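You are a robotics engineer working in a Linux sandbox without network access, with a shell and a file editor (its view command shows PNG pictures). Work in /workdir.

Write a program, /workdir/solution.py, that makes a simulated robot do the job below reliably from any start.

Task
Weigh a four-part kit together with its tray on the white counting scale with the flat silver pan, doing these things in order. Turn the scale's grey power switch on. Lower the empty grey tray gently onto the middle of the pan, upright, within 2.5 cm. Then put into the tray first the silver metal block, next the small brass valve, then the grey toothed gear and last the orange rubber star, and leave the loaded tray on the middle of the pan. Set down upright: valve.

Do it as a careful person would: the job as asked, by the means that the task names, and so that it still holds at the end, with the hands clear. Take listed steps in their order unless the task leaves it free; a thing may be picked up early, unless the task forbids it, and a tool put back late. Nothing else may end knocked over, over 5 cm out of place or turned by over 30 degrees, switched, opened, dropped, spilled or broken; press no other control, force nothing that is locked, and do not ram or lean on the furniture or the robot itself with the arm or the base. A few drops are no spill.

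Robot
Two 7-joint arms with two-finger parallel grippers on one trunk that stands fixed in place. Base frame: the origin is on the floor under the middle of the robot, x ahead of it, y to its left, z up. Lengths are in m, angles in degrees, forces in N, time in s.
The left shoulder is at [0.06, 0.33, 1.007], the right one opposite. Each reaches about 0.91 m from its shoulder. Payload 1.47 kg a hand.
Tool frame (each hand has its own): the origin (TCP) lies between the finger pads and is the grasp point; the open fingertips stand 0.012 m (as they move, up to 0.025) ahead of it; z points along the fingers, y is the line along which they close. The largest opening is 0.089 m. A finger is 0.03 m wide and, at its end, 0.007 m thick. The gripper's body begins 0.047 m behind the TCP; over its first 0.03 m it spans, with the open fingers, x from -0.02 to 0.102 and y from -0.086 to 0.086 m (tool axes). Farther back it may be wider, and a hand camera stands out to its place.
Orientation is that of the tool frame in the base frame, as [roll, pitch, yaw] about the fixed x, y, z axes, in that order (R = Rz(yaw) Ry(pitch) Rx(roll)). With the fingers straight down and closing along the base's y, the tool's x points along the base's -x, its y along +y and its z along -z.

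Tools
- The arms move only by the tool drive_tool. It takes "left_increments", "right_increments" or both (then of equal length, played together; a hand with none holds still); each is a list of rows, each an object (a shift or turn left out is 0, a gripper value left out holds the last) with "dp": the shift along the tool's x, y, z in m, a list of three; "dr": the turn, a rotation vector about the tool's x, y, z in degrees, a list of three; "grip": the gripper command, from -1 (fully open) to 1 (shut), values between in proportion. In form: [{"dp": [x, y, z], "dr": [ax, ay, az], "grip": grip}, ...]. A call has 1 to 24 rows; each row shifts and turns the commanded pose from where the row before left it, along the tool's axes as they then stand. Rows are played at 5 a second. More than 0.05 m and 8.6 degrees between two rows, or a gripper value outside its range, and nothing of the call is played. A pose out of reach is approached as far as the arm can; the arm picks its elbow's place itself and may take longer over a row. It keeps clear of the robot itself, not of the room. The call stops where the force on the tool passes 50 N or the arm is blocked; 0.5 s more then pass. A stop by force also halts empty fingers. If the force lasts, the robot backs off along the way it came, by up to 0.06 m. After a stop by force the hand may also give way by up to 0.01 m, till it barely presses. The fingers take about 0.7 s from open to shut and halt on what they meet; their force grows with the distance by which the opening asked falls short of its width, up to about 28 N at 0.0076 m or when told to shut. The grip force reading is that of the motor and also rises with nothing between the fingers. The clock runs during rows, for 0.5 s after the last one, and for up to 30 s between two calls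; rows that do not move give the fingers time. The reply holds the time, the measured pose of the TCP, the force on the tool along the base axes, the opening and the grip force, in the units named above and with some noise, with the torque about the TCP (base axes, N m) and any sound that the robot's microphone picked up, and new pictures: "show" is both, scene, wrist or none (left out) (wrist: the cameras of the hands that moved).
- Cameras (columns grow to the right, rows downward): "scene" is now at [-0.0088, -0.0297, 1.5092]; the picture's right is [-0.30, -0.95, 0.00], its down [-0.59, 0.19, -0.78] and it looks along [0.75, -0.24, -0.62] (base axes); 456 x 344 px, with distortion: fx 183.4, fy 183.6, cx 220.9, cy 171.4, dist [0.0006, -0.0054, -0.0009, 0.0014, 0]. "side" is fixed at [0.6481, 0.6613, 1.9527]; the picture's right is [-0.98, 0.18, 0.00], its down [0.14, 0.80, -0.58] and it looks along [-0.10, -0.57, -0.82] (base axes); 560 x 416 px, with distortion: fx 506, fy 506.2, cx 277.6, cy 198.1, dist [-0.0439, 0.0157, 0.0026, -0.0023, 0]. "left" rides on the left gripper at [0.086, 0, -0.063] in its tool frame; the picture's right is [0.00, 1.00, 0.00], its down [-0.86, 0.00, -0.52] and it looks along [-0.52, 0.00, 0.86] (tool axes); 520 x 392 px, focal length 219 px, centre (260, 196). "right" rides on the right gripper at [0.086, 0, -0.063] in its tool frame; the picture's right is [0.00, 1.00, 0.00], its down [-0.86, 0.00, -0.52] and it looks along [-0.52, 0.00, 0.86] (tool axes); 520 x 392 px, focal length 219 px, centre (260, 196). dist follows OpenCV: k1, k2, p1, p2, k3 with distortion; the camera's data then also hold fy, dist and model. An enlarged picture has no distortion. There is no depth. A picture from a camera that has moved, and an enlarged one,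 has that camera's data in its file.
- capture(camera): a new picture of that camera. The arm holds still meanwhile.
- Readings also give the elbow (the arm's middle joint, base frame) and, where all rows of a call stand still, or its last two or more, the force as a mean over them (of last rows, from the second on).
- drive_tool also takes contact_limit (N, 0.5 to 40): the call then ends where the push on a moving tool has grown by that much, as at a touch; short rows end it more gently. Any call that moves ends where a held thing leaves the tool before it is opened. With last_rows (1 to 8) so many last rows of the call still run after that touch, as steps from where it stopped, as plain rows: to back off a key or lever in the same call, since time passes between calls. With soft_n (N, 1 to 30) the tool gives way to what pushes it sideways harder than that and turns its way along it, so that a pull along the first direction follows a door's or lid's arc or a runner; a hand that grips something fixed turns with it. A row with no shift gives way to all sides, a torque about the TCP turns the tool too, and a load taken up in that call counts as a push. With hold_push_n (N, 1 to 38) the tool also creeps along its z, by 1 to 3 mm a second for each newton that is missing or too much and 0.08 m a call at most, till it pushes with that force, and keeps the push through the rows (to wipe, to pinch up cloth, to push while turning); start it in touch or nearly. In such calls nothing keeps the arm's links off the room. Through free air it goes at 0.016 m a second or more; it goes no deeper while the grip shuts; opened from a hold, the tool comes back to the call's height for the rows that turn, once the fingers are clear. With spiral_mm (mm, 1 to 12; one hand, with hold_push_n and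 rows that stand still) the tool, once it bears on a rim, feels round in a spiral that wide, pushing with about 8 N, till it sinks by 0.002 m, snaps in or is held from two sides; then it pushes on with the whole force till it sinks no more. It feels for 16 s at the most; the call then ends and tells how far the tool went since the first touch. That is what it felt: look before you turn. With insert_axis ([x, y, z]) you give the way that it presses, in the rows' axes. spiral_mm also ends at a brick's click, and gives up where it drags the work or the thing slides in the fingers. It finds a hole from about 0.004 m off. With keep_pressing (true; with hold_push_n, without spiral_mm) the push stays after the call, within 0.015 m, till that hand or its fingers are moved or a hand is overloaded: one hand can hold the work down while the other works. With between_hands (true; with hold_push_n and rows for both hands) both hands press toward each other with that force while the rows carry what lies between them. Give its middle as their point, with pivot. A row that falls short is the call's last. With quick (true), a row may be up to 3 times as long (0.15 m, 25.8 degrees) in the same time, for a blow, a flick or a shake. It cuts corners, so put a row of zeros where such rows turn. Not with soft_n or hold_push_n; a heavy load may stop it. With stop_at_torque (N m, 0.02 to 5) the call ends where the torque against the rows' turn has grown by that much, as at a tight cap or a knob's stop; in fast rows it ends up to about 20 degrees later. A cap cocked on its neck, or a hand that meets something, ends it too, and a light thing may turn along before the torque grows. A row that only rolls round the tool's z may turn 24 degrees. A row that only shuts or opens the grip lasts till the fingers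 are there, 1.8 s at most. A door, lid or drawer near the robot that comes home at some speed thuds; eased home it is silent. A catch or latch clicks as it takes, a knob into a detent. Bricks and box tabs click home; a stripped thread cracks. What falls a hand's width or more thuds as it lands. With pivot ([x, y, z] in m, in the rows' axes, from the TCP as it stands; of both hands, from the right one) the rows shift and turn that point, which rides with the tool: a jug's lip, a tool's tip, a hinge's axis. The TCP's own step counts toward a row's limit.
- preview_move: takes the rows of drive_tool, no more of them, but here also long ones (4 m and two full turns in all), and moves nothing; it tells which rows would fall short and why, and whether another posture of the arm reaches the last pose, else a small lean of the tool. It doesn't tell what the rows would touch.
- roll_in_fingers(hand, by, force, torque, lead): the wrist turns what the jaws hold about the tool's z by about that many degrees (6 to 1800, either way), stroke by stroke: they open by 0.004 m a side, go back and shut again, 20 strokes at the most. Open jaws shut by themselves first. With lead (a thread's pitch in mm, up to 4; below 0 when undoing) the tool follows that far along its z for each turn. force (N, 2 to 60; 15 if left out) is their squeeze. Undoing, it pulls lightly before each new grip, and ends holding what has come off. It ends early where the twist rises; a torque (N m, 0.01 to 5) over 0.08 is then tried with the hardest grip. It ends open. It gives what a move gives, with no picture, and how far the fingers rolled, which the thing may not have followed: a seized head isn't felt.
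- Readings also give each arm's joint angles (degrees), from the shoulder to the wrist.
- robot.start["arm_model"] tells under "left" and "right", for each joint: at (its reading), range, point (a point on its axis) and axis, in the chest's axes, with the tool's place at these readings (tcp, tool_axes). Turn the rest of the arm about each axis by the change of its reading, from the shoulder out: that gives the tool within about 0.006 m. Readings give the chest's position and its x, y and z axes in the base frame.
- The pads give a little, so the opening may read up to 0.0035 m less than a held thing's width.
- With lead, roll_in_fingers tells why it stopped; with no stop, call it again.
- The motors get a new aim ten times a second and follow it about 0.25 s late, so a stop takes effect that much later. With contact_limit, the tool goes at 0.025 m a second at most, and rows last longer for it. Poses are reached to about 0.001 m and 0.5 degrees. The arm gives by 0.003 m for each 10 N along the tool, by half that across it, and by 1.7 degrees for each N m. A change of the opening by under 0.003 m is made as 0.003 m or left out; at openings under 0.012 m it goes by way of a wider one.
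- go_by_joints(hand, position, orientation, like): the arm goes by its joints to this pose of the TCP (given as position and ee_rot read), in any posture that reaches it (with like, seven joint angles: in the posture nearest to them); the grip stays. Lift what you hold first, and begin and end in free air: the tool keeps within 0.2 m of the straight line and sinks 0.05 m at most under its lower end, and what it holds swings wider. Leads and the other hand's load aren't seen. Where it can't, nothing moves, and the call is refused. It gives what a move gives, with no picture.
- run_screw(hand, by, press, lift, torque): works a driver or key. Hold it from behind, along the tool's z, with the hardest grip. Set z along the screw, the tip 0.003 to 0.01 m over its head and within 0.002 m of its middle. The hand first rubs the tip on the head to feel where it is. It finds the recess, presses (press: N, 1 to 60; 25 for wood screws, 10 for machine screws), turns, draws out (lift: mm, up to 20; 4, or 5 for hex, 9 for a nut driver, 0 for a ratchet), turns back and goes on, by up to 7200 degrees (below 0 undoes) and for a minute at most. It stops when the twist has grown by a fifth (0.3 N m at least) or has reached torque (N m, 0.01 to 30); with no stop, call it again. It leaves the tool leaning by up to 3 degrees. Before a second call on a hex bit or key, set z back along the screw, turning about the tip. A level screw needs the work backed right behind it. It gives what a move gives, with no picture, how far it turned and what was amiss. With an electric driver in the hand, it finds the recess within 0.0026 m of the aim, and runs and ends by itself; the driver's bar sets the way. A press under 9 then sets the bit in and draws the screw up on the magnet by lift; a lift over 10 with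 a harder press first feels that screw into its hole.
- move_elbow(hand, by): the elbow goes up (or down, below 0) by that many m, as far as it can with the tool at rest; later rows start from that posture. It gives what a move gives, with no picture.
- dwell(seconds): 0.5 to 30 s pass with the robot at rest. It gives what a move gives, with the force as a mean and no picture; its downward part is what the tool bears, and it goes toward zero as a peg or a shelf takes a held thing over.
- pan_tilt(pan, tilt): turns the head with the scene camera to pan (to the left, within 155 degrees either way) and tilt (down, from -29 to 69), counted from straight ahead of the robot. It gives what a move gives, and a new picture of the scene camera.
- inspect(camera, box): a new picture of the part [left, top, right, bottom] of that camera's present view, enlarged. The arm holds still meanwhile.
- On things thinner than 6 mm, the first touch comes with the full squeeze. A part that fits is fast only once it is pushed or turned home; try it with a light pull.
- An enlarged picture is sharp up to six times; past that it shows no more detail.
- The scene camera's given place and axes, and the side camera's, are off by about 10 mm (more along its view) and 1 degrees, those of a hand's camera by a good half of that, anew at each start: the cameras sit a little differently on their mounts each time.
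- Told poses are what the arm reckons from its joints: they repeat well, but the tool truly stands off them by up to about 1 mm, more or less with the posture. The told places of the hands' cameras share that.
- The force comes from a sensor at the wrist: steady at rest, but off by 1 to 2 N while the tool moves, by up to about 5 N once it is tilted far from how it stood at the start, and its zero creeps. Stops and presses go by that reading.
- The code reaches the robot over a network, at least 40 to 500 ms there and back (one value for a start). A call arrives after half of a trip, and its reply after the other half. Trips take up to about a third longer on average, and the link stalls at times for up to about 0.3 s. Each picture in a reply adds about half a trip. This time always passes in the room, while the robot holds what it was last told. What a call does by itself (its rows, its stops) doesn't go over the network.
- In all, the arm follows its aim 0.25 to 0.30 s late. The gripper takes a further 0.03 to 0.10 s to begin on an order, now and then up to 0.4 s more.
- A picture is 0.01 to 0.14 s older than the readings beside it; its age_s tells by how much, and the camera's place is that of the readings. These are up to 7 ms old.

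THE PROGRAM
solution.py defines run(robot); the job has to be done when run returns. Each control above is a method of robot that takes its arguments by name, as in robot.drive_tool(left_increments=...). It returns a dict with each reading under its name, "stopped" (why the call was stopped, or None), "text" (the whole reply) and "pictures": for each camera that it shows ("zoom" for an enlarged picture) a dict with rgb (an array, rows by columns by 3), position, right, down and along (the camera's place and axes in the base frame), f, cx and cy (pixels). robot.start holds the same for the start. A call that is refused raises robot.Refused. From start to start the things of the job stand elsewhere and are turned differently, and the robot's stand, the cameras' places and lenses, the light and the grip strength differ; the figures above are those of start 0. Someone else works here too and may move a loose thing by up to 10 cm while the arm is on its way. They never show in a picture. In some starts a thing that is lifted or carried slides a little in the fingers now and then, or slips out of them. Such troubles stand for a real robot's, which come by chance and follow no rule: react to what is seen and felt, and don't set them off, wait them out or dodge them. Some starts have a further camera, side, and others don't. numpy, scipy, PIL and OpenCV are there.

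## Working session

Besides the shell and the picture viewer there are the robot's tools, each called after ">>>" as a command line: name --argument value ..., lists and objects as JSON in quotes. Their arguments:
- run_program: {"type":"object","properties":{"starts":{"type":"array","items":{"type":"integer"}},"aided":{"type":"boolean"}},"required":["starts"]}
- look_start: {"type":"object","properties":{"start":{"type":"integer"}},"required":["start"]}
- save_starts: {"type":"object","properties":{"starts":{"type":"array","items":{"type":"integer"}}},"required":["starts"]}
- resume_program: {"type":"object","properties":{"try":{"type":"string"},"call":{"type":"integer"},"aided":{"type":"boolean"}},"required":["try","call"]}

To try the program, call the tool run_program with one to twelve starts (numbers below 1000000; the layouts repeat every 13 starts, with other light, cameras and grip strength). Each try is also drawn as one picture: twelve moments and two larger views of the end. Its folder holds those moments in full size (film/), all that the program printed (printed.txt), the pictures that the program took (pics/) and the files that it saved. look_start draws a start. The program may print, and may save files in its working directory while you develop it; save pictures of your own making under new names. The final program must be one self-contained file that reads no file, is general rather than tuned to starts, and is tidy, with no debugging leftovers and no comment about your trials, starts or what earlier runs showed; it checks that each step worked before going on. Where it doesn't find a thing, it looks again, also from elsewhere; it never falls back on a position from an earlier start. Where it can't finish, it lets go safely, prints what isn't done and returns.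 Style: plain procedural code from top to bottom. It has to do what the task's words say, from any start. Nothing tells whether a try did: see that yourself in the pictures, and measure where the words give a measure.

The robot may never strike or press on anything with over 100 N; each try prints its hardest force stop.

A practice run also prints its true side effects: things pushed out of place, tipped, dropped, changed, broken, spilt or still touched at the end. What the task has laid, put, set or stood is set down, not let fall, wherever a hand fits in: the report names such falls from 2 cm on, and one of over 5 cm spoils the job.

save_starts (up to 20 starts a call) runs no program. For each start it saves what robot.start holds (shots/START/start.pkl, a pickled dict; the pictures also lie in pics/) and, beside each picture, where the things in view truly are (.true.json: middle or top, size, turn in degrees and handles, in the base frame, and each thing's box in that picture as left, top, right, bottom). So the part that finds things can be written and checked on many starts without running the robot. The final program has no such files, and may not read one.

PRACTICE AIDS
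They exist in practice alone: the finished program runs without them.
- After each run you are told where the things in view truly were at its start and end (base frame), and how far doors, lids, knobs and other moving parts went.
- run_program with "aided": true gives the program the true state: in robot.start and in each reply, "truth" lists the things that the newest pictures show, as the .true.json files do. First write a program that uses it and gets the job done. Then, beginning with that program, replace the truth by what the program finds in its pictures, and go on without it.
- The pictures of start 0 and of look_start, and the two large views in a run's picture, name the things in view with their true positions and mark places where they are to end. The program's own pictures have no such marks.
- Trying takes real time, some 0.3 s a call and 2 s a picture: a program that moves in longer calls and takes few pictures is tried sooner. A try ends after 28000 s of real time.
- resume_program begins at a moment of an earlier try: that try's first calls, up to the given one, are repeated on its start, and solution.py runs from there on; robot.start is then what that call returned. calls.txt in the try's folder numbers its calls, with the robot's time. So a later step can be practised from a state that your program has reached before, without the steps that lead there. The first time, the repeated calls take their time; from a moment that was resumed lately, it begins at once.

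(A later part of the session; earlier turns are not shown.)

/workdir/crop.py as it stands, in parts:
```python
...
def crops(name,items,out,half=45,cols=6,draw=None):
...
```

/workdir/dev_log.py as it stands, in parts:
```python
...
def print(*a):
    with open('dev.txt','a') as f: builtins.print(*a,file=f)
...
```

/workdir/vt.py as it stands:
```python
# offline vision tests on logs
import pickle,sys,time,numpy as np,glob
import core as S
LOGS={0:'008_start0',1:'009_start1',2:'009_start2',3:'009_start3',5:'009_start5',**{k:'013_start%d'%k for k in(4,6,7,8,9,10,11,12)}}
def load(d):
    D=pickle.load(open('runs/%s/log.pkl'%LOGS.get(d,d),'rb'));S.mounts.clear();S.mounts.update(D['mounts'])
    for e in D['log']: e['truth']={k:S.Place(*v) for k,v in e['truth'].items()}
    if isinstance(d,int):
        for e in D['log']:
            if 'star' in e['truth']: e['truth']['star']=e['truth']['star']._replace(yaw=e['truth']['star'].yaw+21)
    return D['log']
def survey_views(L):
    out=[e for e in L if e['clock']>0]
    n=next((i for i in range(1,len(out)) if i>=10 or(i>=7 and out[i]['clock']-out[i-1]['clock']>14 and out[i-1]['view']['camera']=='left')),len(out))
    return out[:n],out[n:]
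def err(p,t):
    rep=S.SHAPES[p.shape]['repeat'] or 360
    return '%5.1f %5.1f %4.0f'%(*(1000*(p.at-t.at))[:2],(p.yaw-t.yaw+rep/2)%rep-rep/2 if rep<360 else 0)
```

```bash
cd /workdir; cat src/6_plan.py src/7_pick.py src/8_job.py; cat dev_log.py
```

```text
# ---------------------------------------------------------------- planning a pick and a put

def spot_grid(frame, height, xs, ys, yaws, wish, spread):
    """Feet, yaws and costs of a grid of spots in a thing's frame; the cost grows away from `wish`."""
    grid = lattice(xs, ys, yaws)
    cost = (np.linalg.norm(grid[:, :2] - wish, axis=1) / spread) ** 2
    return on(frame, grid * (1, 1, 0) + height * UP), frame.yaw + grid[:, 2], cost


def tray_is_on_pan():
    return abs(world["tray"].at[2] - BENCH - PAN) < 0.002


def spots_for(name, aside):
    """Where a thing may be set down: the tray on the middle of the pan, a part in the tray, or
    else on the open bench beside the scale, which is also where a part that lies askew is put right."""
    scale, tray = world["scale"], world["tray"]
    if aside or is_askew(world[name].shape):
        return spot_grid(scale, 0, np.linspace(-0.18, 0.06, 13), np.linspace(0.27, 0.39, 7),
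                         range(0, 360, 30), (-0.1, 0.31), 0.06)
    if name != "tray":
        wish = (turn("z", scale.yaw - tray.yaw) @ (*TRAY_SPOTS[name], 0))[:2]
        return spot_grid(tray, TRAY_FLOOR, np.linspace(-0.068, 0.068, 35), np.linspace(-0.052, 0.052, 27),
                         range(0, 360, 15), wish, 0.012)
    if tray_is_on_pan():
        return spot_grid(scale, PAN, [0], [0], [tray.yaw - scale.yaw], (0, 0), 1)
    feet, yaws, _ = spot_grid(scale, PAN, [0], [0], range(0, 360, 90), (0, 0), 1)
    return feet, yaws, np.array([20, 0, 20, 0])     # by preference long side along long side


def hold_offset(grip, lean, setback=0.0):
    """From the foot of what is gripped to the TCP, for a tool with yaw 0: the pads reach down as
    far as they may, and the part of them that bears is centred on the thing."""
    pad = lattice(np.linspace(-0.015, 0.015, 16), [0], fingertip(grip.width) - np.linspace(0, 0.03, 16))
    pad = pad @ tool_axes(0, lean).T
    height = grip.low - pad[:, 2].min()
    return np.array([setback - pad[pad[:, 2] + height <= grip.high, 0].mean(), 0, height])


def skin_points(shape):
    """Points all over the underside of a thing, in its own frame."""
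    points = []
    for x, y, half_x, half_y, radius, _ in SHAPES[shape]["solids"]:
        rings = [circle(radius, x, y)[::2], circle(radius / 2, x, y)[::4]]
        points += rings if radius else [lattice(np.linspace(x - half_x, x + half_x, 4),
                                                np.linspace(y - half_y, y + half_y, 4), [0])[:, :2]]
    return np.pad(np.vstack(points), ((0, 0), (0, 1)))


def crowding(gap, roomy=0.014):
    """The cost of passing something closely; no pass at all under 2 mm."""
    return np.where(gap < 0.002, np.inf, 14 * (1 - gap / roomy).clip(0) ** 2)


def strain(hand, at, axes):
    """The cost of poses near the end of the arm's reach or of its last joint."""
    lifted = at + HOVER * UP
    cost = ((stretch(hand, lifted, axes) - 0.6).clip(0) / 0.02) ** 2 + (twist(hand, at, axes) / 110) ** 4
    return np.where(in_reach(hand, at, axes) & in_reach(hand, lifted, axes), cost, np.inf)


def best_poses(hand, at, axes, cost, opening, places):
    """The cheapest two of these poses as (cost, index), with their strain and crowding added."""
    cost, points, rated = cost + strain(hand, at, axes), hand_points(opening), []
    for batch in np.array_split(np.argsort(cost), len(cost) // 300 + 1):
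        batch = batch[np.isfinite(cost[batch])]
        if not len(batch) or (len(rated) == 2 and cost[batch[0]] > rated[-1][0]):
            break
        total = cost[batch] + crowding(clearance(hand, at[batch], axes[batch], points, places))
        rated = sorted(rated + [pair for pair in zip(total, batch) if np.isfinite(pair[0])])[:2]
    return rated


def plans_for(name, hand, spots):
    """Ways for this hand to take the thing and set it down at one of the spots."""
    thing, (feet, yaws, spot_costs) = world[name], spots
    by_pick, by_put = higher_than(thing.at[2], others(name)), higher_than(feet[0, 2], neighbours(name))
    skin = feet[:, None] + skin_points(thing.shape) @ turn("z", -yaws)
    spot_costs = spot_costs + crowding(distance_to(skin, by_put).min(1))
    plans = []
    for grip, (lean, setback) in [(g, stance) for g in SHAPES[thing.shape]["grips"] for stance in g.stances]:
        at = turn("z", grip.yaws) @ hold_offset(grip, lean, setback) + (*grip.offset, 0)
        axes = tool_axes(np.array(grip.yaws), lean)
        pick_at, pick_axes = on(thing, at), turn("z", thing.yaw) @ axes
        swing = abs(wrap(twist(hand, pick_at, pick_axes) - twist(hand, *pose(hand)))) / 200
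        picks = sorted((cost + 0.04 / (opening - grip.width), k, opening)
                       for opening in np.minimum(grip.width + np.array([0.024, 0.012]), WIDEST)
                       for cost, k in best_poses(hand, pick_at, pick_axes, swing, opening, by_pick))
        if not picks:
            continue
        if grip.rights:
            at, axes = (at - VALVE_BASE) @ turn("y", 90), turn("y", -90) @ axes
        shape = name if grip.rights else thing.shape
        put_at, put_axes = feet + turn("z", yaws) @ at[0], turn("z", yaws) @ axes[0]
        costs = spot_costs
        if shape == "fallen valve":     # it stays lying, so turn its stem to where it can be stood up from
            costs = costs + 40 + (wrap(yaws - heading(SHOULDER[hand] - feet)) / 40) ** 2
        puts = best_poses(hand, put_at, put_axes, costs, grip.width + LET_GO, by_put)
        stance_cost = (lean / 20) ** 2 + 600 * abs(setback)
        for (pick_cost, i, opening), (put_cost, j) in itertools.product(picks[:2], puts):
            plans.append(Plan(pick_cost + put_cost + stance_cost, hand, grip, opening,
                              (pick_at[i], pick_axes[i]), (put_at[j], put_axes[j]),
                              Place(shape, feet[j], yaws[j] + grip.yaws[0] - grip.yaws[i])))
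    return plans


def carrying_way(name, plan, start):
    """The way from `start` to over the plan's goal. A tray that is on the pan is only slid."""
    if name == "tray" and tray_is_on_pan():
        return [plan.put]
    at, axes = plan.pick
    load = (on(world[name], skin_points(world[name].shape)) - at) @ axes
    points = np.vstack([hand_points(plan.grip.width), load])
    return route(plan.hand, start, (plan.put[0] + HOVER * UP, plan.put[1]), points, others(name))


def choose_plan(robot, name, aside):
    """The cheapest plan that an arm can follow, and the way to over its grip."""
    spots = spots_for(name, aside)
    plans = sorted((plan for hand in HANDS for plan in plans_for(name, hand, spots)), key=lambda p: p.cost)
    for count in (12, 60):
        for plan in plans[:count]:
            hover = climb(plan.hand, plan.pick, plan.pick[0][2] + HOVER * (2 if name == "tray" else 1))[-1]
            way = [hover] if is_near(plan.hand, hover) else way_to(plan.hand, hover)
            onward = way and carrying_way(name, plan, plan.pick)
            if onward:
                make_way_for(robot, plan.hand)
                if playable(robot, plan.hand, way + [plan.pick] + onward + [plan.put]):
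                    return plan, way
        for hand in HANDS:
            park(robot, hand)
    return None, None


# ---------------------------------------------------------------- picking and putting

def holds(hand, grip):
    return (now[hand + "_finger_force"] > 5 and 0.6 * grip.width < opening_of(hand) < grip.width + 0.01
            and "left the tool" not in str(now.get("stopped")))


def withdraw(robot, hand, opening):
    """Lets go, lifts the hand straight up and then opens it wide."""
    set_fingers(robot, hand, opening)
    shift(robot, hand, 0.045 * UP, 0.015)
    drive(robot, hand, straightened(climb(hand, pose(hand))))
    set_fingers(robot, hand, WIDEST)
    ease_arm(robot, hand)


def lower_until_touch(robot, hand):
    shift(robot, hand, (BENCH + 0.02 - pose(hand)[0][2]) * UP, 0.005, contact_limit=4)


def approach(robot, name, aside):
    """Brings a hand over the thing, following it if it has been moved. Returns the plan or None."""
    for attempt in range(6):
        find_missing(robot, ("tray", name))
        plan, way = choose_plan(robot, name, aside)
        if plan is None:
            return None
        hand, before = plan.hand, world[name]
        set_fingers(robot, hand, plan.opening)
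        ready = not drive(robot, hand, way)
        ask(robot, "move_elbow", hand=hand, by=0.2)
        if ready and attempt < 2:
            onward = carrying_way(name, plan, plan.pick)
            ready = onward and playable(robot, hand, [plan.pick] + onward + [plan.put])
        if ready and is_hard_to_see(before):
            return plan
        if ready and not locate(name, [photograph(robot, hand)], before.at):
            missed.append(before.at)
            ready = False
        if not ready:
            withdraw(robot, hand, plan.opening)
            search(robot, name, before.at)
            continue
        seen, repeat = world[name], SHAPES[before.shape]["repeat"]
        turned = 0 if plan.grip.yaws == ANY_YAW else (seen.yaw - before.yaw + repeat / 2) % repeat - repeat / 2
        play = 0.008 if name == "tray" else 0.004
        if seen.shape == before.shape and np.linalg.norm(seen.at - before.at) < play and abs(turned) < 5:
            spin, (at, axes) = turn("z", turned), plan.pick
            return plan._replace(pick=(seen.at + spin @ (at - before.at), spin @ axes))
    raise Trouble("the hand does not get over the " + name)


def pick_up(robot, name, plan):
    """Goes down round the thing and grips it, if it is still there."""
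    hand, (at, axes) = plan.hand, plan.pick
    drive(robot, hand, [(np.r_[at[:2], min(pose(hand)[0][2], at[2] + HOVER)], axes)], 0.02)
    drive(robot, hand, [plan.pick], 0.005, contact_limit=5)
    if pose(hand)[0][2] < at[2] + 0.004 and is_there(world[name], photograph(robot, hand)):
        set_fingers(robot, hand, 0)
        return holds(hand, plan.grip)
    return False


def carry(robot, name, plan):
    """Takes what is held to the plan's goal and lowers it until it is felt to stand. False if it
    slips out, meets something, or the tray that it should go into has been moved."""
    hand, (at, axes) = plan.hand, plan.put
    if name == "tray" and tray_is_on_pan():
        return not drive(robot, hand, [plan.put], 0.004)
    shift(robot, hand, 0.01 * UP, 0.005)
    way = holds(hand, plan.grip) and carrying_way(name, plan, pose(hand))
    if not way or drive(robot, hand, way, 0.025, 6.0):
        return False
    if is_in_tray(plan.goal) and not is_there(world["tray"], photograph(robot, hand)):
        return False
    if not holds(hand, plan.grip) or drive(robot, hand, [(at + 0.014 * UP, axes)], 0.005, contact_limit=6):
        return False
    for limit in (3, 6):
        if holds(hand, plan.grip) and pose(hand)[0][2] > at[2] + 0.003:
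            drive(robot, hand, [(at - 0.006 * UP, axes)], 0.002, contact_limit=limit)
    return holds(hand, plan.grip)


def transfer(robot, name, aside=False):
    """One try at taking a thing to its goal, or aside. Ends with "set down", "again" or "no way"."""
    plan = approach(robot, name, aside)
    if plan is None:
        return "no way"
    hand = plan.hand
    if not pick_up(robot, name, plan):
        print("the", name, "is no longer where it was")
        withdraw(robot, hand, plan.opening)
        search(robot, name, world[name].at)
        return "again"
    if carry(robot, name, plan):
        withdraw(robot, hand, plan.grip.width + LET_GO)
        world[name] = plan.goal
        look_round(robot, (world["tray"] if is_in_tray(plan.goal) else plan.goal).at)
        return "set down"
    hindered = holds(hand, plan.grip)
    print("the", name, "goes back: its way or its goal has changed" if hindered else "slipped out")
    if hindered and not carry(robot, name, plan._replace(put=plan.pick, goal=world[name])):
        if holds(hand, plan.grip):
            lower_until_touch(robot, hand)
    spot = pose(hand)[0]
    withdraw(robot, hand, plan.grip.width + LET_GO)
    search(robot, name, np.r_[spot[:2], ground(name, spot[None])])
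    if hindered:
        look_round(robot, plan.goal.at)
    return "again"


def clear_round(robot, point, spare=None):
    """Moves aside the part that lies nearest to a point. False if none is near or it can't be done."""
    gaps = {name: distance_to(point, [place]) for name, place in world.items()
            if name in KIT and name != spare and not is_placed(name)}
    nearest = min(gaps, key=gaps.get, default=None)
    return gaps.get(nearest, 1) < 0.15 and transfer(robot, nearest, aside=True) != "no way"


# ---------------------------------------------------------------- the switch

def switch_pose(angle, stance, back=0.0):
    """The tool on the switch's blade, which is gripped like a part that stands on the panel."""
    scale, (yaw, lean) = world["scale"], stance
    panel = turn("z", scale.yaw) @ turn("x", angle) @ turn("y", -90)
    offset = turn("z", yaw) @ hold_offset(BLADE, lean) + back * UP
    return on(scale, SWITCH) + panel @ offset, panel @ tool_axes(yaw, lean)


def switch_plans():
    """Ways to turn the switch that keep clear of everything, as (cost, hand, stance), best first."""
    plans, points = [], hand_points(SWITCH_OPENING)
    for hand, (rank, stance) in itertools.product(HANDS, enumerate(SWITCH_STANCES)):
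        poses = [switch_pose(angle, stance, back) for angle in range(OFF, ON + 11, 10) for back in (0, 0.025)]
        at, axes = map(np.array, zip(*poses))
        gap = clearance(hand, at, axes, points, others("scale")).min()
        cost = rank + crowding(gap - 0.003, 0.02) + (abs(twist(hand, at, axes)).max() / 150) ** 4
        if np.isfinite(cost):
            plans.append((cost, hand, stance))
    return sorted(plans)


def turn_switch(robot):
    """Grips the blade and turns it to its stop. False if no hand has a way to do that."""
    for _, hand, stance in switch_plans():
        make_way_for(robot, hand)
        ready = [switch_pose(angle, stance, 0.025) for angle in (ON, ON / 2, 0, OFF / 2, OFF)]
        arc = [switch_pose(angle, stance) for angle in range(OFF, ON + 11, 5)]
        way = way_to(hand, ready[2])
        if way and playable(robot, hand, way + ready[3:] + arc[1::3] + ready[:3]):
            break
    else:
        return False
    set_fingers(robot, hand, SWITCH_OPENING)
    if not drive(robot, hand, way + ready[3:]):
        drive(robot, hand, arc[:1], 0.005, contact_limit=5)
        set_fingers(robot, hand, 0)
        if holds(hand, BLADE) and not drive(robot, hand, arc[1:-4]):
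            drive(robot, hand, arc[-4:], swing=1.5, stop_at_torque=0.3)
        set_fingers(robot, hand, SWITCH_OPENING)
        reached = OFF + 5 * np.argmin([np.linalg.norm(spin_between(pose(hand)[1], axes)) for _, axes in arc[:-2]])
        drive(robot, hand, [switch_pose(reached * share, stance, 0.025) for share in (1, 0.5, 0)], 0.01)
    withdraw(robot, hand, SWITCH_OPENING)
    return True


def display_is_lit(robot):
    """Looks at the front panel for the red digits of the display."""
    scale = world["scale"]
    target, axes = on(scale, (-0.14, 0.04, 0.05)), 0.001 * turn("z", scale.yaw)
    for hand in sorted(HANDS, key=lambda hand: np.linalg.norm(pose(hand)[0] - target)):
        view = look_at(robot, hand, target, on(scale, (-0.25, 0.05, 0.27)), scale.yaw)
        if view:
            image, seen = flattened(view, on(scale, (-0.142, 0.045, 0.092)), -axes[:, 1], -axes[:, 2], (105, 26))
            red, green = image[seen].astype(float).T[:2]
            if (red > 1.5 * green + 50).sum() > 15:
                return True
    return False


def switch_on(robot):
    for _ in range(6):
        find_missing(robot, ("tray",) + KIT)
        if not turn_switch(robot):
            if not clear_round(robot, on(world["scale"], SWITCH)):
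                raise Trouble("no hand can reach the switch")
        elif display_is_lit(robot):
            return
        else:
            look_round(robot, on(world["scale"], (-0.2, 0.1, 0)))
    raise Trouble("the scale does not come on")


# ---------------------------------------------------------------- the job

def is_in_tray(place):
    return place.shape != "tray" and (abs(within(world["tray"], place.at)) < (0.09, 0.07, 0.01)).all()


def is_placed(name):
    if name not in world or "tray" not in world:
        return False
    if name == "tray":
        return np.linalg.norm(world[name].at - on(world["scale"], PAN * UP)) < 0.012
    return is_in_tray(world[name]) and not is_askew(world[name].shape)


def load_scale(robot):
    """Puts the tray on the pan and the parts into it, always doing the first thing that is not yet
    as it should be. A thing that has fallen into its place is taken up and set down properly."""
    for _ in range(20):
        find_missing(robot, ("tray", *set_down))
        due = [name for name in ("tray",) + KIT if not (name in set_down and is_placed(name))]
        if not due:
            return
        name = due[0]
        set_down.discard(name)
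        outcome = transfer(robot, name)
        if outcome == "set down" or (outcome == "no way" and is_placed(name)):
            set_down.add(name)
        elif outcome == "no way" and (name == "tray" or transfer(robot, name, aside=True) == "no way"):
            if not clear_round(robot, world[name].at, spare=name):
                raise Trouble("no hand can take the " + name)
    raise Trouble("too many tries")


def run(robot):
    for state in (now, world, missed, set_down, mounts):
        state.clear()
    now.update(robot.start)
    switched_on = False
    try:
        survey(robot)
        switch_on(robot)
        switched_on = True
        load_scale(robot)
        print("Done: the scale is on and the loaded tray is on the middle of its pan.")
    except (Trouble, robot.Refused) as trouble:
        undone = ["switch"] * (not switched_on) + [name for name in ("tray",) + KIT if not is_placed(name)]
        print("Stopped: %s. Not done: %s." % (trouble, ", ".join(undone) or "the last check"))
        for hand in HANDS:
            if now[hand + "_finger_force"] > 5:
                lower_until_touch(robot, hand)
                withdraw(robot, hand, opening_of(hand) + LET_GO)
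    for hand in HANDS:
        park(robot, hand)


# ---- dev only: logging against the truth (the truth is not used for control)
import pickle,time,builtins
TRUE={};LOG=[];TILT={}
def print(*a):
    with open('dev.txt','a') as f: builtins.print(*a,file=f)
NAMES={'valve block':'block','poppet valve':'valve','hardened pump gear':'gear','coupling spider':'star','counting tray':'tray'}
def eat(r):
    for t in r.get('truth') or []:
        n=NAMES.get(t['name'])
        if n and 'centre' in t:
            TRUE[n]=Place(n,np.array(t['centre'][:2]+[t['foot_top_z'][0]]),t['yaw']+{'tray':90,'star':9}.get(n,0));TILT[n]=t['tilt']
        if t['name']=='scale pan' and 'top' in t:
            s=TRUE['scale']=Place('scale',np.array(t['top'][:2]+[.8]),t['yaw']+90)
            TRUE['tester']=Place('tester',on(s,(.04,.66,0)),s.yaw)
def off(p,n=None):
    t=TRUE.get(n or p.shape)
    if not t: return str(within(world['scale'],p.at).round(3))+' %.0f'%p.yaw
    rep=SHAPES[p.shape]['repeat'] or 1e-9
    return '%.0f,%.0f,%.0f/%.0f'%(*(1000*(p.at-t.at)),(p.yaw-t.yaw+rep/2)%rep-rep/2)+(' TILT %d'%TILT[n] if TILT.get(n,0)>3 else '')
_ask=ask
def ask(robot,control,**a):
    r=_ask(robot,control,**a)
    if r['pictures']: eat(r)
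    h=a.get('hand') or('left' if 'left_increments' in a else 'right')
    if control in('drive_tool','go_by_joints','move_elbow'):
        with open('joints.txt','a') as f: builtins.print(r['clock'],h[0],control[0],np.round(r[h+'_position'],3),np.round(r[h+'_ee_rot']).astype(int),np.round(r[h+'_joint angles']).astype(int),np.round(r[h+'_elbow'],2),r[h+'_opening'],r[h+'_finger_force'],r[h+'_ft_force'],file=f)
    if control=='go_by_joints' or(control=='drive_tool' and 'out of reach' in r['text']): print('   ARM',r['clock'],control,h[0],np.round(r[h+'_joint angles']).astype(int),r[h+'_position'])
    heard=[l for l in r['text'].split('\n') if l.startswith('heard')]
    if r['stopped'] or heard:
        print('   stop',r['clock'],h[0],str(r['stopped']).split('hand):')[-1][:30],heard or '',r[h+'_position'],r[h+'_ft_force'],r[h+'_opening'])
    return r
_as_view=as_view
def as_view(p,c):
    v=_as_view(p,c);LOG.append(dict(view=v,clock=now['clock'],truth={k:tuple(x) for k,x in TRUE.items()},tilt=dict(TILT),world={k:tuple(x) for k,x in world.items()},tool=pose(c) if c in HANDS else None,opening=now.get(c+'_opening')));return v
SCORES=[]
_best_fit=best_fit
def best_fit(shape,views,middle,reach,step,yaws,allowed=None):
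    r=_best_fit(shape,views,middle,reach,step,yaws,allowed)
    if allowed: SCORES.append('%.2f'%r.score)
    return r
_locate=locate
def locate(name,views,around,reach=.13,leaning=False):
    SCORES.clear();t=time.time();r=_locate(name,views,around,reach,leaning)
    print('   see',now['clock'],name,len(views),' '.join(SCORES),(world[name].shape*(world[name].shape!=name)+' '+off(world[name],name)) if r else 'NOT FOUND','%.0fs'%(time.time()-t));return r
_fit_near=fit_near
def fit_near(p,views,reach):
    r=_fit_near(p,views,reach);print('   near',now['clock'],p.shape,'%.2f'%r.score,'%.0fmm'%(1000*np.linalg.norm(r.place.at-p.at)));return r
_survey=survey
def survey(robot):
    _survey(robot);print('survey',[n+' '+off(world[n],n) for n in MACHINES])
_choose=choose_plan
def choose_plan(robot,name,aside):
    t=time.time();p,w=_choose(robot,name,aside)
    if p: print(now['clock'],name,p.hand,'cost %.1f open %.3f lean %.0f'%(p.cost,p.opening,np.degrees(np.arcsin(p.pick[1][2,0]))),'twist %.0f %.0f'%(twist(p.hand,*p.pick),twist(p.hand,*p.put)),within(world['scale'],p.goal.at).round(3),'%.1fs'%(time.time()-t))
    else: print(name,'no plan')
    return p,w
_pick=pick_up
def pick_up(robot,name,plan):
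    r=_pick(robot,name,plan);print('   grip',r,opening_of(plan.hand),now[plan.hand+'_finger_force'],'put z %.4f'%plan.put[0][2]);return r
_run=run
def run(robot):
    now.update(robot.start);eat(robot.start)
    try:_run(robot)
    finally:
        print('mounts',{k:(v*[1000,1000,1000,57.3,57.3,57.3]).round(1).tolist() for k,v in mounts.items()})
        pickle.dump(dict(log=LOG,mounts=mounts),open('log.pkl','wb'))
def playable(robot, hand, poses):
    rows = rows_through(hand, poses, 2.0, 100.0)
    try: t=robot.preview_move(**{hand + "_increments": rows})["text"]
    except robot.Refused as e: print('   refused',len(rows),e);return False
    if "fall short" in t: print('   short',hand[0],len(rows),t[t.find('(row'):][:50].replace('\n',' '))
    return "fall short" not in t
```

```bash
cd /workdir; for s in 43 39; do echo "=== $s"; grep -v -E "short|near|see [0-9.]+ tray|mounts" runs/025_start$s/dev.txt | cut -c1-150 | tail -45; done
```

```text
=== 43
   ARM 75.0 go_by_joints r [-51 -30   0 108   0  47  -1] [0.3576, -0.6852, 1.3551]
   see 105.8 silencer 10 1.49  [0.13 0.35 0.  ] 1 32s
   see 105.8 block 10 1.46  -1,0,0/0 35s
   see 105.8 valve 10 1.51  -1,0,0/-0 3s
   see 105.8 gear 10 1.54  -1,1,0/3 4s
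   see 105.8 star 10 1.78  -1,0,0/-0 4s
survey ['scale -1,0,0/-0', 'tester -0,-1,0/-0']
   stop 166.6 r  the torque grew by the amount ['heard: click'] [0.4504, 0.0471, 0.8474] [-1.9, 1.3, -2.1] 0.012
189.0 tray right cost 2.4 open 0.028 lean 0 twist -95 -18 [0.    0.    0.126] 1.4s
   grip True 0.004 26.2 put z 0.9596
   stop 221.0 r  the force on the tool changed  [0.6299, -0.1471, 0.9592] [0.0, -0.2, -1.2] 0.004
258.3 block left cost 7.1 open 0.074 lean 32 twist -86 35 [ 0.029 -0.04   0.13 ] 11.0s
   ARM 287.6 go_by_joints l [-50 -30   0 108   0  47   0] [0.3572, 0.685, 1.3551]
   see 311.4 star 3 2.10  -0,1,0/-0 0s
   see 311.4 block 3 1.41  -1,1,0/0 5s
311.4 block left cost 6.9 open 0.074 lean 32 twist -86 35 [ 0.029 -0.04   0.13 ] 4.7s
   see 322.9 block 1 1.84  -0,-0,0/1 0s
   grip True 0.0499 27.4 put z 0.9661
   stop 337.4 l None ['heard: thud'] [0.6883, 0.084, 1.0274] [-0.5, -0.2, -0.6] 0.0557
DROPPED block 14 29 [0.6883 0.0838 1.0273] 0.0
the block slipped out
   see 359.5 star 3 2.23  0,1,0/-0 0s
   see 359.5 block 3 0.55 0.65 0.64 0.57 0.54 0.56 0.67 0.47 0.77 0.89 1.26 block on its side -1,-1,0/-0 TILT 90 40s
block no plan
block no plan
395.4 valve left cost 1.7 open 0.056 lean 0 twist -3 8 [-0.1   0.31  0.  ] 1.1s
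   see 403.6 valve 1 1.71  3,0,0/-0 0s
   grip True 0.032 27.9 put z 0.8405
   stop 418.0 l None ['heard: thud'] [0.5301, 0.2609, 0.9987] [-0.4, -0.1, -0.2] 0.0371
DROPPED valve 15 20 [0.5301 0.2607 0.9984] 0.0
the valve slipped out
   see 447.6 valve 3 1.49  -0,1,0/-0 0s
block no plan
block no plan
456.5 star left cost 3.6 open 0.065 lean -16 twist 88 -1 [-0.14  0.31  0.  ] 1.3s
   see 464.9 star 1 2.41  0,2,0/-0 0s
   grip True 0.0387 26.8 put z 0.8295
   stop 478.2 l None ['heard: thud'] [0.6132, 0.1718, 1.0199] [-0.5, -0.2, -0.1] 0.0464
DROPPED star 7 29 [0.6133 0.1719 1.0197] 0.0
the star slipped out
   see 509.4 valve 3 2.05  0,1,0/-0 0s
   see 509.4 star 3 1.90  -0,0,0/-18 TILT 180 1s
block no plan
block no plan
Stopped: no hand can take the block. Not done: block, valve, gear, star.
=== 39
   stop 394.4 l  the force on the tool changed  [0.6982, -0.1373, 0.9662] [0.2, 0.0, -2.0] 0.05
   see 423.2 block 3 1.70  0,1,0/0 1s
432.2 valve left cost 5.6 open 0.056 lean 32 twist -2 16 [0.037 0.044 0.13 ] 9.4s
   see 441.2 valve 1 2.05  0,1,0/-0 0s
   grip True 0.0318 27.8 put z 0.9748
   stop 452.0 l  the held thing left the tool; ['heard: thud'] [0.7382, 0.1114, 1.0253] [-0.1, -0.3, 0.1] 0.0
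the valve slipped out
   see 470.3 valve 3 1.60  1,0,0/-0 0s
470.3 valve left cost 5.8 open 0.056 lean 32 twist -2 16 [0.037 0.044 0.13 ] 2.1s
   see 478.2 valve 1 1.90  0,0,0/-0 0s
   grip True 0.0318 27.3 put z 0.9748
DROPPED valve 6 20 [0.7432 0.1449 1.0202] 0.0
the valve slipped out
   see 517.7 valve 3 1.55  1,0,0/-0 0s
517.7 valve left cost 6.1 open 0.056 lean 32 twist -2 16 [0.037 0.044 0.13 ] 2.1s
   see 526.4 valve 1 1.94  -0,0,0/-0 0s
   grip True 0.0315 27.8 put z 0.9748
   stop 546.2 l  the force on the tool changed  [0.712, -0.0549, 0.9744] [0.2, -0.6, 0.4] 0.0315
   see 574.9 block 3 1.71  0,1,0/0 1s
   see 574.9 valve 3 1.59  0,0,0/-0 0s
584.1 gear left cost 4.4 open 0.083 lean 24 twist 8 19 [-0.027  0.032  0.13 ] 8.2s
   see 591.3 gear 1 1.80  -0,0,0/3 0s
   grip True 0.0581 28.2 put z 0.9578
DROPPED gear 23 25 [ 0.6521 -0.0681  1.0325] 0.0
the gear slipped out
   see 637.2 block 3 1.73  0,-1,1/0 1s
   see 637.2 valve 3 1.59  0,-0,1/-0 0s
   see 637.2 gear 3 0.45 0.37 0.48 0.32 0.47 0.31 0.51 0.34 NOT FOUND 4s
   see 637.2 gear 3 0.46 0.48 0.59 0.80 0.44 0.50 0.56 0.77 0.45 0.58 0.52 0.74 0.44 0.43 0.53 0.70 NOT FOUND 78s
   see 695.1 star 3 2.58  1,0,0/0 0s
   see 695.1 gear 3 0.42 0.27 0.41 0.26 0.42 0.29 0.42 0.27 NOT FOUND 4s
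   see 695.1 gear 3 0.39 0.42 0.48 0.70 NOT FOUND 20s
   see 741.7 block 3 1.72  0,-1,1/-0 1s
   see 741.7 valve 3 1.63  0,0,1/-0 0s
   see 741.7 gear 3 0.46 0.33 0.45 0.36 0.56 0.32 0.65 0.36 NOT FOUND 4s
   see 741.7 gear 3 0.44 0.45 0.56 0.73 0.44 0.44 0.52 0.71 0.46 0.50 0.53 0.79 NOT FOUND 56s
   see 792.5 gear 3 0.53 0.30 0.46 0.31 0.44 0.29 0.42 0.26 NOT FOUND 9s
   see 792.5 gear 3 0.45 0.50 0.66 0.80 0.40 0.48 0.60 0.80 0.41 0.49 0.59 0.78 NOT FOUND 84s
   see 844.2 gear 3 0.42 0.32 0.39 0.30 0.39 0.27 0.43 0.27 NOT FOUND 4s
   see 844.2 gear 3 0.42 0.45 0.56 0.82 NOT FOUND 28s
   see 897.2 gear 3 0.44 0.27 0.41 0.26 NOT FOUND 2s
   see 897.2 gear 3 0.50 0.49 0.59 0.80 0.42 0.41 0.60 0.75 NOT FOUND 50s
   see 941.4 gear 3 0.54 0.30 0.46 0.23 0.40 0.22 0.41 0.24 NOT FOUND 7s
   see 941.4 gear 3 0.42 0.44 0.51 0.62 NOT FOUND 30s
Stopped: the gear was not found. Not done: gear, star.
```

View /workdir/runs/025_start43/film.png

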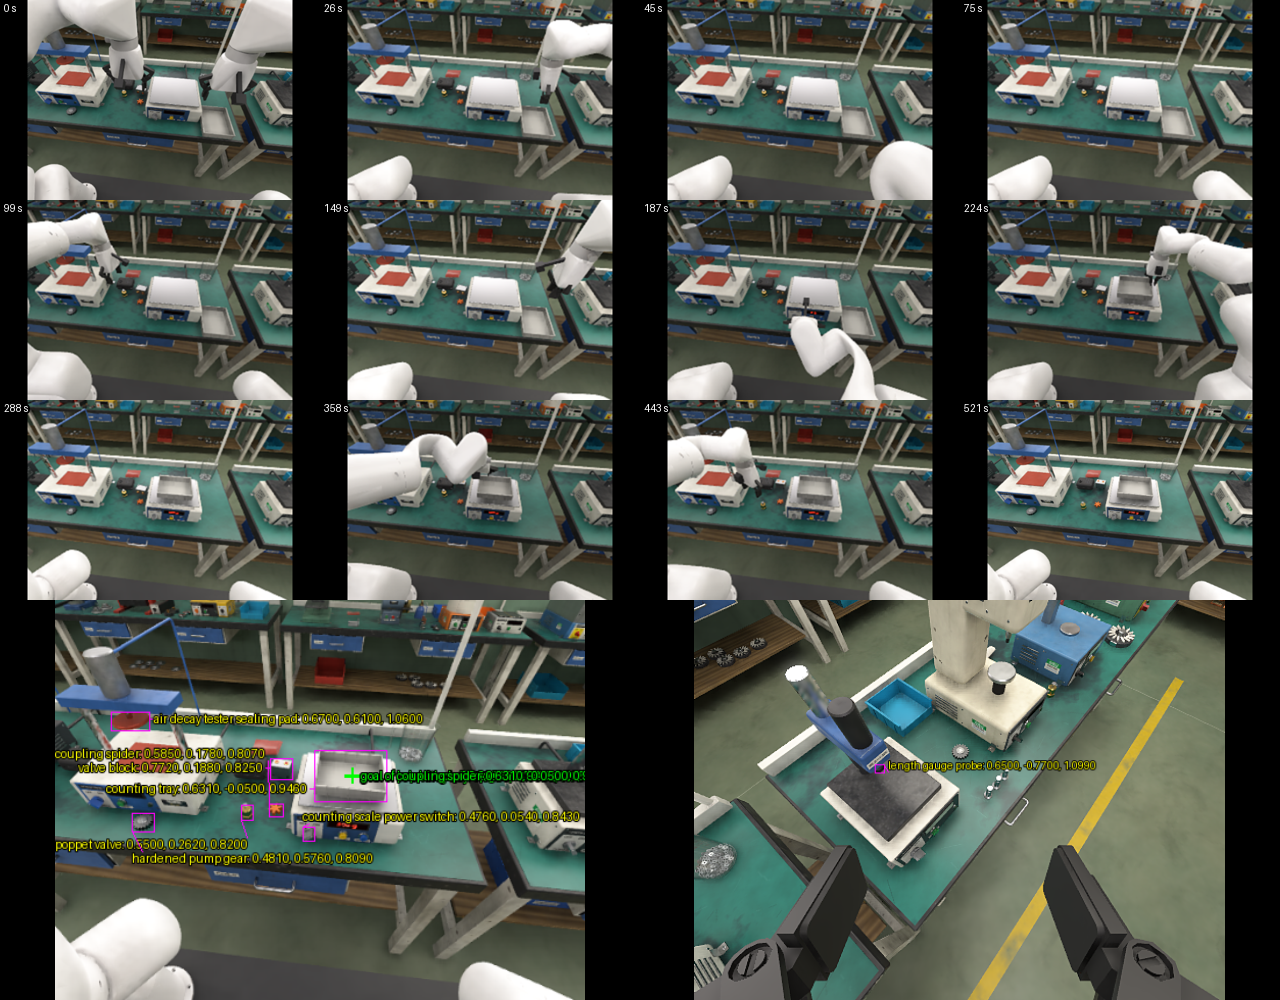

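```bash
cd /workdir; for s in 41; do echo "=== $s"; grep -v -E "short|near|see [0-9.]+ tray|mounts" runs/025_start$s/dev.txt | cut -c1-130 | grep -v "see.*NOT FOUND" | tail -60; done
```

```text
=== 41
   see 648.5 valve 3 1.66  -2,0,0/-0 0s
648.5 gear right cost 3.7 open 0.083 lean 16 twist -11 -28 [-0.027  0.033  0.13 ] 3.7s
   see 662.0 gear 1 2.63  -1,-0,0/3 0s
   grip True 0.0589 27.1 put z 0.9568
   stop 677.6 r None ['heard: thud'] [0.482, 0.0075, 1.0268] [-0.4, -0.6, -0.5] 0.0642
DROPPED gear 23 35 [0.4821 0.0075 1.0268] 0.0
the gear slipped out
   see 717.9 gear 3 2.00  -0,-0,0/3 1s
729.0 gear right cost 2.1 open 0.083 lean 0 twist -0 -28 [-0.027  0.033  0.13 ] 10.8s
   see 737.9 gear 1 2.10  -1,-1,0/3 0s
   grip True 0.0581 27.9 put z 0.9535
   stop 759.7 r  the force on the tool changed  [0.5529, -0.2173, 0.9528] [-0.3, -0.7, -1.8] 0.0581
   see 786.0 block 3 1.79  -0,1,1/-0 2s
   see 786.0 valve 3 1.61  -2,-0,1/-0 0s
   see 786.0 gear 3 1.98  0,0,1/3 0s
786.0 star right cost 9.7 open 0.065 lean -16 twist 58 1 [-0.039 -0.047  0.13 ] 3.3s
   see 800.5 star 1 2.28  -0,1,0/-1 0s
   grip True 0.0388 27.5 put z 0.9595
DROPPED star 21 28 [ 0.5623 -0.2236  1.0401] 0.0
the star slipped out
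   see 844.0 block 3 1.80  -1,2,1/0 1s
   see 844.0 valve 3 1.57  -2,1,1/-0 0s
   see 844.0 gear 3 1.93  -0,1,1/3 0s
   see 844.0 star 3 0.42 0.46 0.48 0.48 0.61 0.68 0.80 0.80 0.40 0.48 0.47 0.51 0.64 0.69 0.80 0.80 0.42 0.39 0.45 0.52 0.68 0.69 
   see 962.7 block 3 1.79  -1,1,1/0 2s
   see 962.7 valve 3 1.66  -2,0,1/-0 0s
   see 962.7 gear 3 2.31  -0,0,1/3 0s
   see 962.7 star 3 0.40 0.46 0.53 0.51 0.69 0.64 0.80 0.80 0.41 0.40 0.46 0.49 0.64 0.63 0.80 0.80 0.41 0.49 0.50 0.49 0.58 0.64 
   see 1016.0 star 3 0.44 0.40 0.49 0.54 0.68 0.75 0.80 0.80 0.50 0.42 0.51 0.54 0.72 0.73 0.80 0.80 0.44 0.38 0.46 0.58 0.68 0.74
   see 1172.7 star 3 0.44 0.44 0.47 0.53 0.69 0.62 0.96 1.03 leaning star 7 225,235,-125/-4 TILT 90 28s
1172.7 star left cost 4.2 open 0.065 lean 32 twist 24 3 [-0.1   0.31  0.  ] 18.2s
   grip False 0.0 22.5 put z 0.8367
the star is no longer where it was
   see 1341.8 block 3 1.79  -1,1,1/0 1s
   see 1341.8 valve 3 1.58  -2,0,1/-0 0s
   see 1341.8 gear 3 2.34  -0,0,1/3 0s
   see 1341.8 star 3 0.39 0.41 0.49 0.49 0.73 0.64 0.80 0.80 0.39 0.40 0.46 0.45 0.69 0.62 0.80 0.80 0.43 0.45 0.51 0.50 0.58 0.67
   see 1394.4 star 3 0.43 0.42 0.48 0.53 0.68 0.76 0.80 0.80 0.49 0.43 0.50 0.49 0.71 0.76 0.80 0.80 0.46 0.42 0.50 0.56 0.68 0.72
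   see 1550.8 star 3 0.43 0.44 0.47 0.54 0.71 0.60 1.00 1.01 leaning star 7 225,224,-125/-4 TILT 90 26s
1550.8 star left cost 4.3 open 0.065 lean 32 twist 26 3 [-0.1   0.31  0.  ] 20.8s
   grip False 0.0 23.1 put z 0.8367
the star is no longer where it was
   see 1720.2 block 3 1.77  -1,1,1/0 1s
   see 1720.2 valve 3 1.63  -2,-0,1/-0 0s
   see 1720.2 gear 3 2.18  -0,0,1/3 0s
   see 1720.2 star 3 0.42 0.42 0.57 0.49 0.66 0.65 0.80 0.80 0.41 0.41 0.47 0.50 0.67 0.64 0.80 0.80 0.46 0.43 0.47 0.53 0.61 0.67
   see 1773.0 star 3 0.47 0.42 0.50 0.53 0.67 0.74 0.80 0.80 0.46 0.38 0.49 0.51 0.69 0.72 0.80 0.80 0.45 0.41 0.49 0.55 0.65 0.77
   see 1927.3 star 3 0.44 0.43 0.50 0.55 0.66 0.62 0.97 1.00 leaning star 7 261,214,-125/-7 TILT 90 25s
1927.3 star left cost 7.1 open 0.065 lean 40 twist 22 3 [-0.1   0.31  0.  ] 18.9s
   grip False 0.0095 27.8 put z 0.8364
the star is no longer where it was
   see 2098.6 block 3 1.77  -1,1,1/-0 2s
   see 2098.6 valve 3 1.65  -2,-0,1/-0 0s
   see 2098.6 gear 3 2.17  -0,0,1/3 0s
   see 2098.6 star 3 0.40 0.41 0.48 0.49 0.72 0.65 0.80 0.80 0.41 0.42 0.46 0.46 0.69 0.64 0.80 0.80 0.47 0.47 0.48 0.50 0.61 0.68
   see 2151.5 star 3 0.43 0.43 0.49 0.48 0.69 0.75 0.80 0.80 0.50 0.45 0.51 0.51 0.69 0.70 0.80 0.80 0.47 0.43 0.51 0.54 0.68 0.73
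   see 2307.8 star 3 0.47 0.40 0.49 0.48 0.67 0.64 0.93 1.01 leaning star 7 336,205,-125/-14 TILT 90 31s
star no plan
star no plan
Stopped: no hand can take the star. Not done: star.
```

```bash
cd /workdir; cat crop.py; cat t11.py; python3 - <<'E'
import pickle
for s,n in((39,'gear'),(41,'star')):
    L=pickle.load(open(f'runs/025_start{s}/log.pkl','rb'))['log']
    e=L[-1];print(s,e['truth'][n],e['tilt'][n],e['truth']['tray'],e['truth']['block'],e['truth']['valve'])
    print([x['clock'] for x in L if 590<x['clock']<860])
E
```

```text
# crop.py out name run:clock ... -> enlarged crops round the true place
from vt import *
import cv2
def crops(name,items,out,half=45,cols=6,draw=None):
    ims=[]
    for r,cs in items:
        L=load(r)
        for c in cs:
            e=min(L,key=lambda e:abs(e['clock']-c));v=e['view'];p=e['truth'][name]
            x,y=S.project(v,p.at+(0,0,.02));k=160/half
            im=cv2.warpAffine(v['rgb'],np.array([[k,0,160-k*x],[0,k,160-k*y]]),(320,320),flags=cv2.INTER_CUBIC)
            if draw: draw(im,v,e,lambda P:(S.project(v,P)-(x,y))*k+160)
            cv2.putText(im,'%s %s'%(r[-2:],e['clock']),(5,15),0,.5,(255,255,0),1);ims.append(im)
    while len(ims)%cols: ims.append(ims[0]*0)
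    cv2.imwrite(out,np.vstack([np.hstack(ims[i:i+cols]) for i in range(0,len(ims),cols)])[...,::-1])
from crop import *
from core import *
import core
SC=[]
_bf=core.best_fit
def bf(shape,views,middle,reach,step,yaws,w=None):
    r=_bf(shape,views,middle,reach,step,yaws,w)
    if w: SC.append('%.2f'%r.score)
    return r
core.best_fit=bf
def test(r,t0,t1,name,lean,reach=.13,off=(0.02,-.02,0)):
    L=load(r);E=[e for e in L if t0-.5<e['clock']<t1+.5];V=[e['view'] for e in E];t=E[-1]['truth'][name]
    world.clear();world.update({k:Place(*v) for k,v in E[-1]['world'].items() if k!=name});SC.clear();a=time.time()
    ok=locate(name,V,np.r_[t.at[:2],.8]+off,reach,lean)
    print(r,name,len(V),' '.join(SC),ok and (world[name].shape,((world[name].at-t.at)*1000).round(),round(world[name].yaw),t.yaw,E[-1]['tilt'].get(name)),'%.0fs'%(time.time()-a),flush=True)
    if ok:
        p=world[name]
        def draw(im,v,e,f):
            for h,*ls in SHAPES[p.shape]['outlines']:
                for l in ls: cv2.polylines(im,[f(on(p,raised(l,h))).round().astype(np.int32)],1,(255,0,255),1)
        crops(name,[(r,[e['clock'] for e in E])],'/tmp/c_%s_%d.png'%(r[-2:],t0),half=45,cols=3,draw=draw)
if __name__=='__main__':
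    test('020_start26',401,410,'valve',0);test('020_start26',401,410,'valve',1)
    test('020_start31',425,444,'valve',0);test('020_start31',410,411,'valve',0)
    test('020_start33',244,263,'valve',0);test('020_start33',244,263,'valve',1)
    test('020_start37',579,597,'gear',0);test('020_start37',579,597,'gear',1);test('020_start37',609,626,'gear',1)
39 ('gear', array([ 0.639, -0.037,  0.929]), 179.0) 90 ('tray', array([ 0.681, -0.1  ,  0.925]), 90.0) ('block', array([ 0.701, -0.14 ,  0.929]), 135.0) ('valve', array([ 0.719, -0.057,  0.929]), -138.0)
[591.3, 596.9, 628.6, 632.0, 636.2, 678.4, 684.2, 694.1, 733.1, 736.5, 740.6, 775.8, 781.6, 791.5, 827.5, 833.2, 843.2]
41 ('star', array([ 0.573, -0.162,  0.925]), 9.0) 90 ('tray', array([ 0.582, -0.251,  0.925]), 90.0) ('block', array([ 0.608, -0.291,  0.929]), -180.0) ('valve', array([ 0.625, -0.207,  0.929]), 6.0)
[600.6, 606.1, 616.0, 631.9, 637.6, 647.5, 662.0, 667.6, 700.9, 707.0, 716.9, 737.9, 743.4, 753.5, 769.5, 775.2, 785.1, 800.5, 806.0, 827.5, 833.1, 843.0]
```

```bash
cd /workdir; python3 - <<'E'
from crop import *
crops('gear',[('025_start39',[628.6,632,636.2])],'/tmp/a.png',half=70,cols=3)
crops('star',[('025_start41',[827.5,833.1,843])],'/tmp/b.png',half=70,cols=3)
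import cv2,numpy as np
cv2.imwrite('/tmp/c.png',np.vstack([cv2.imread('/tmp/a.png'),cv2.imread('/tmp/b.png')]))
E
```

```text
(no output)
```

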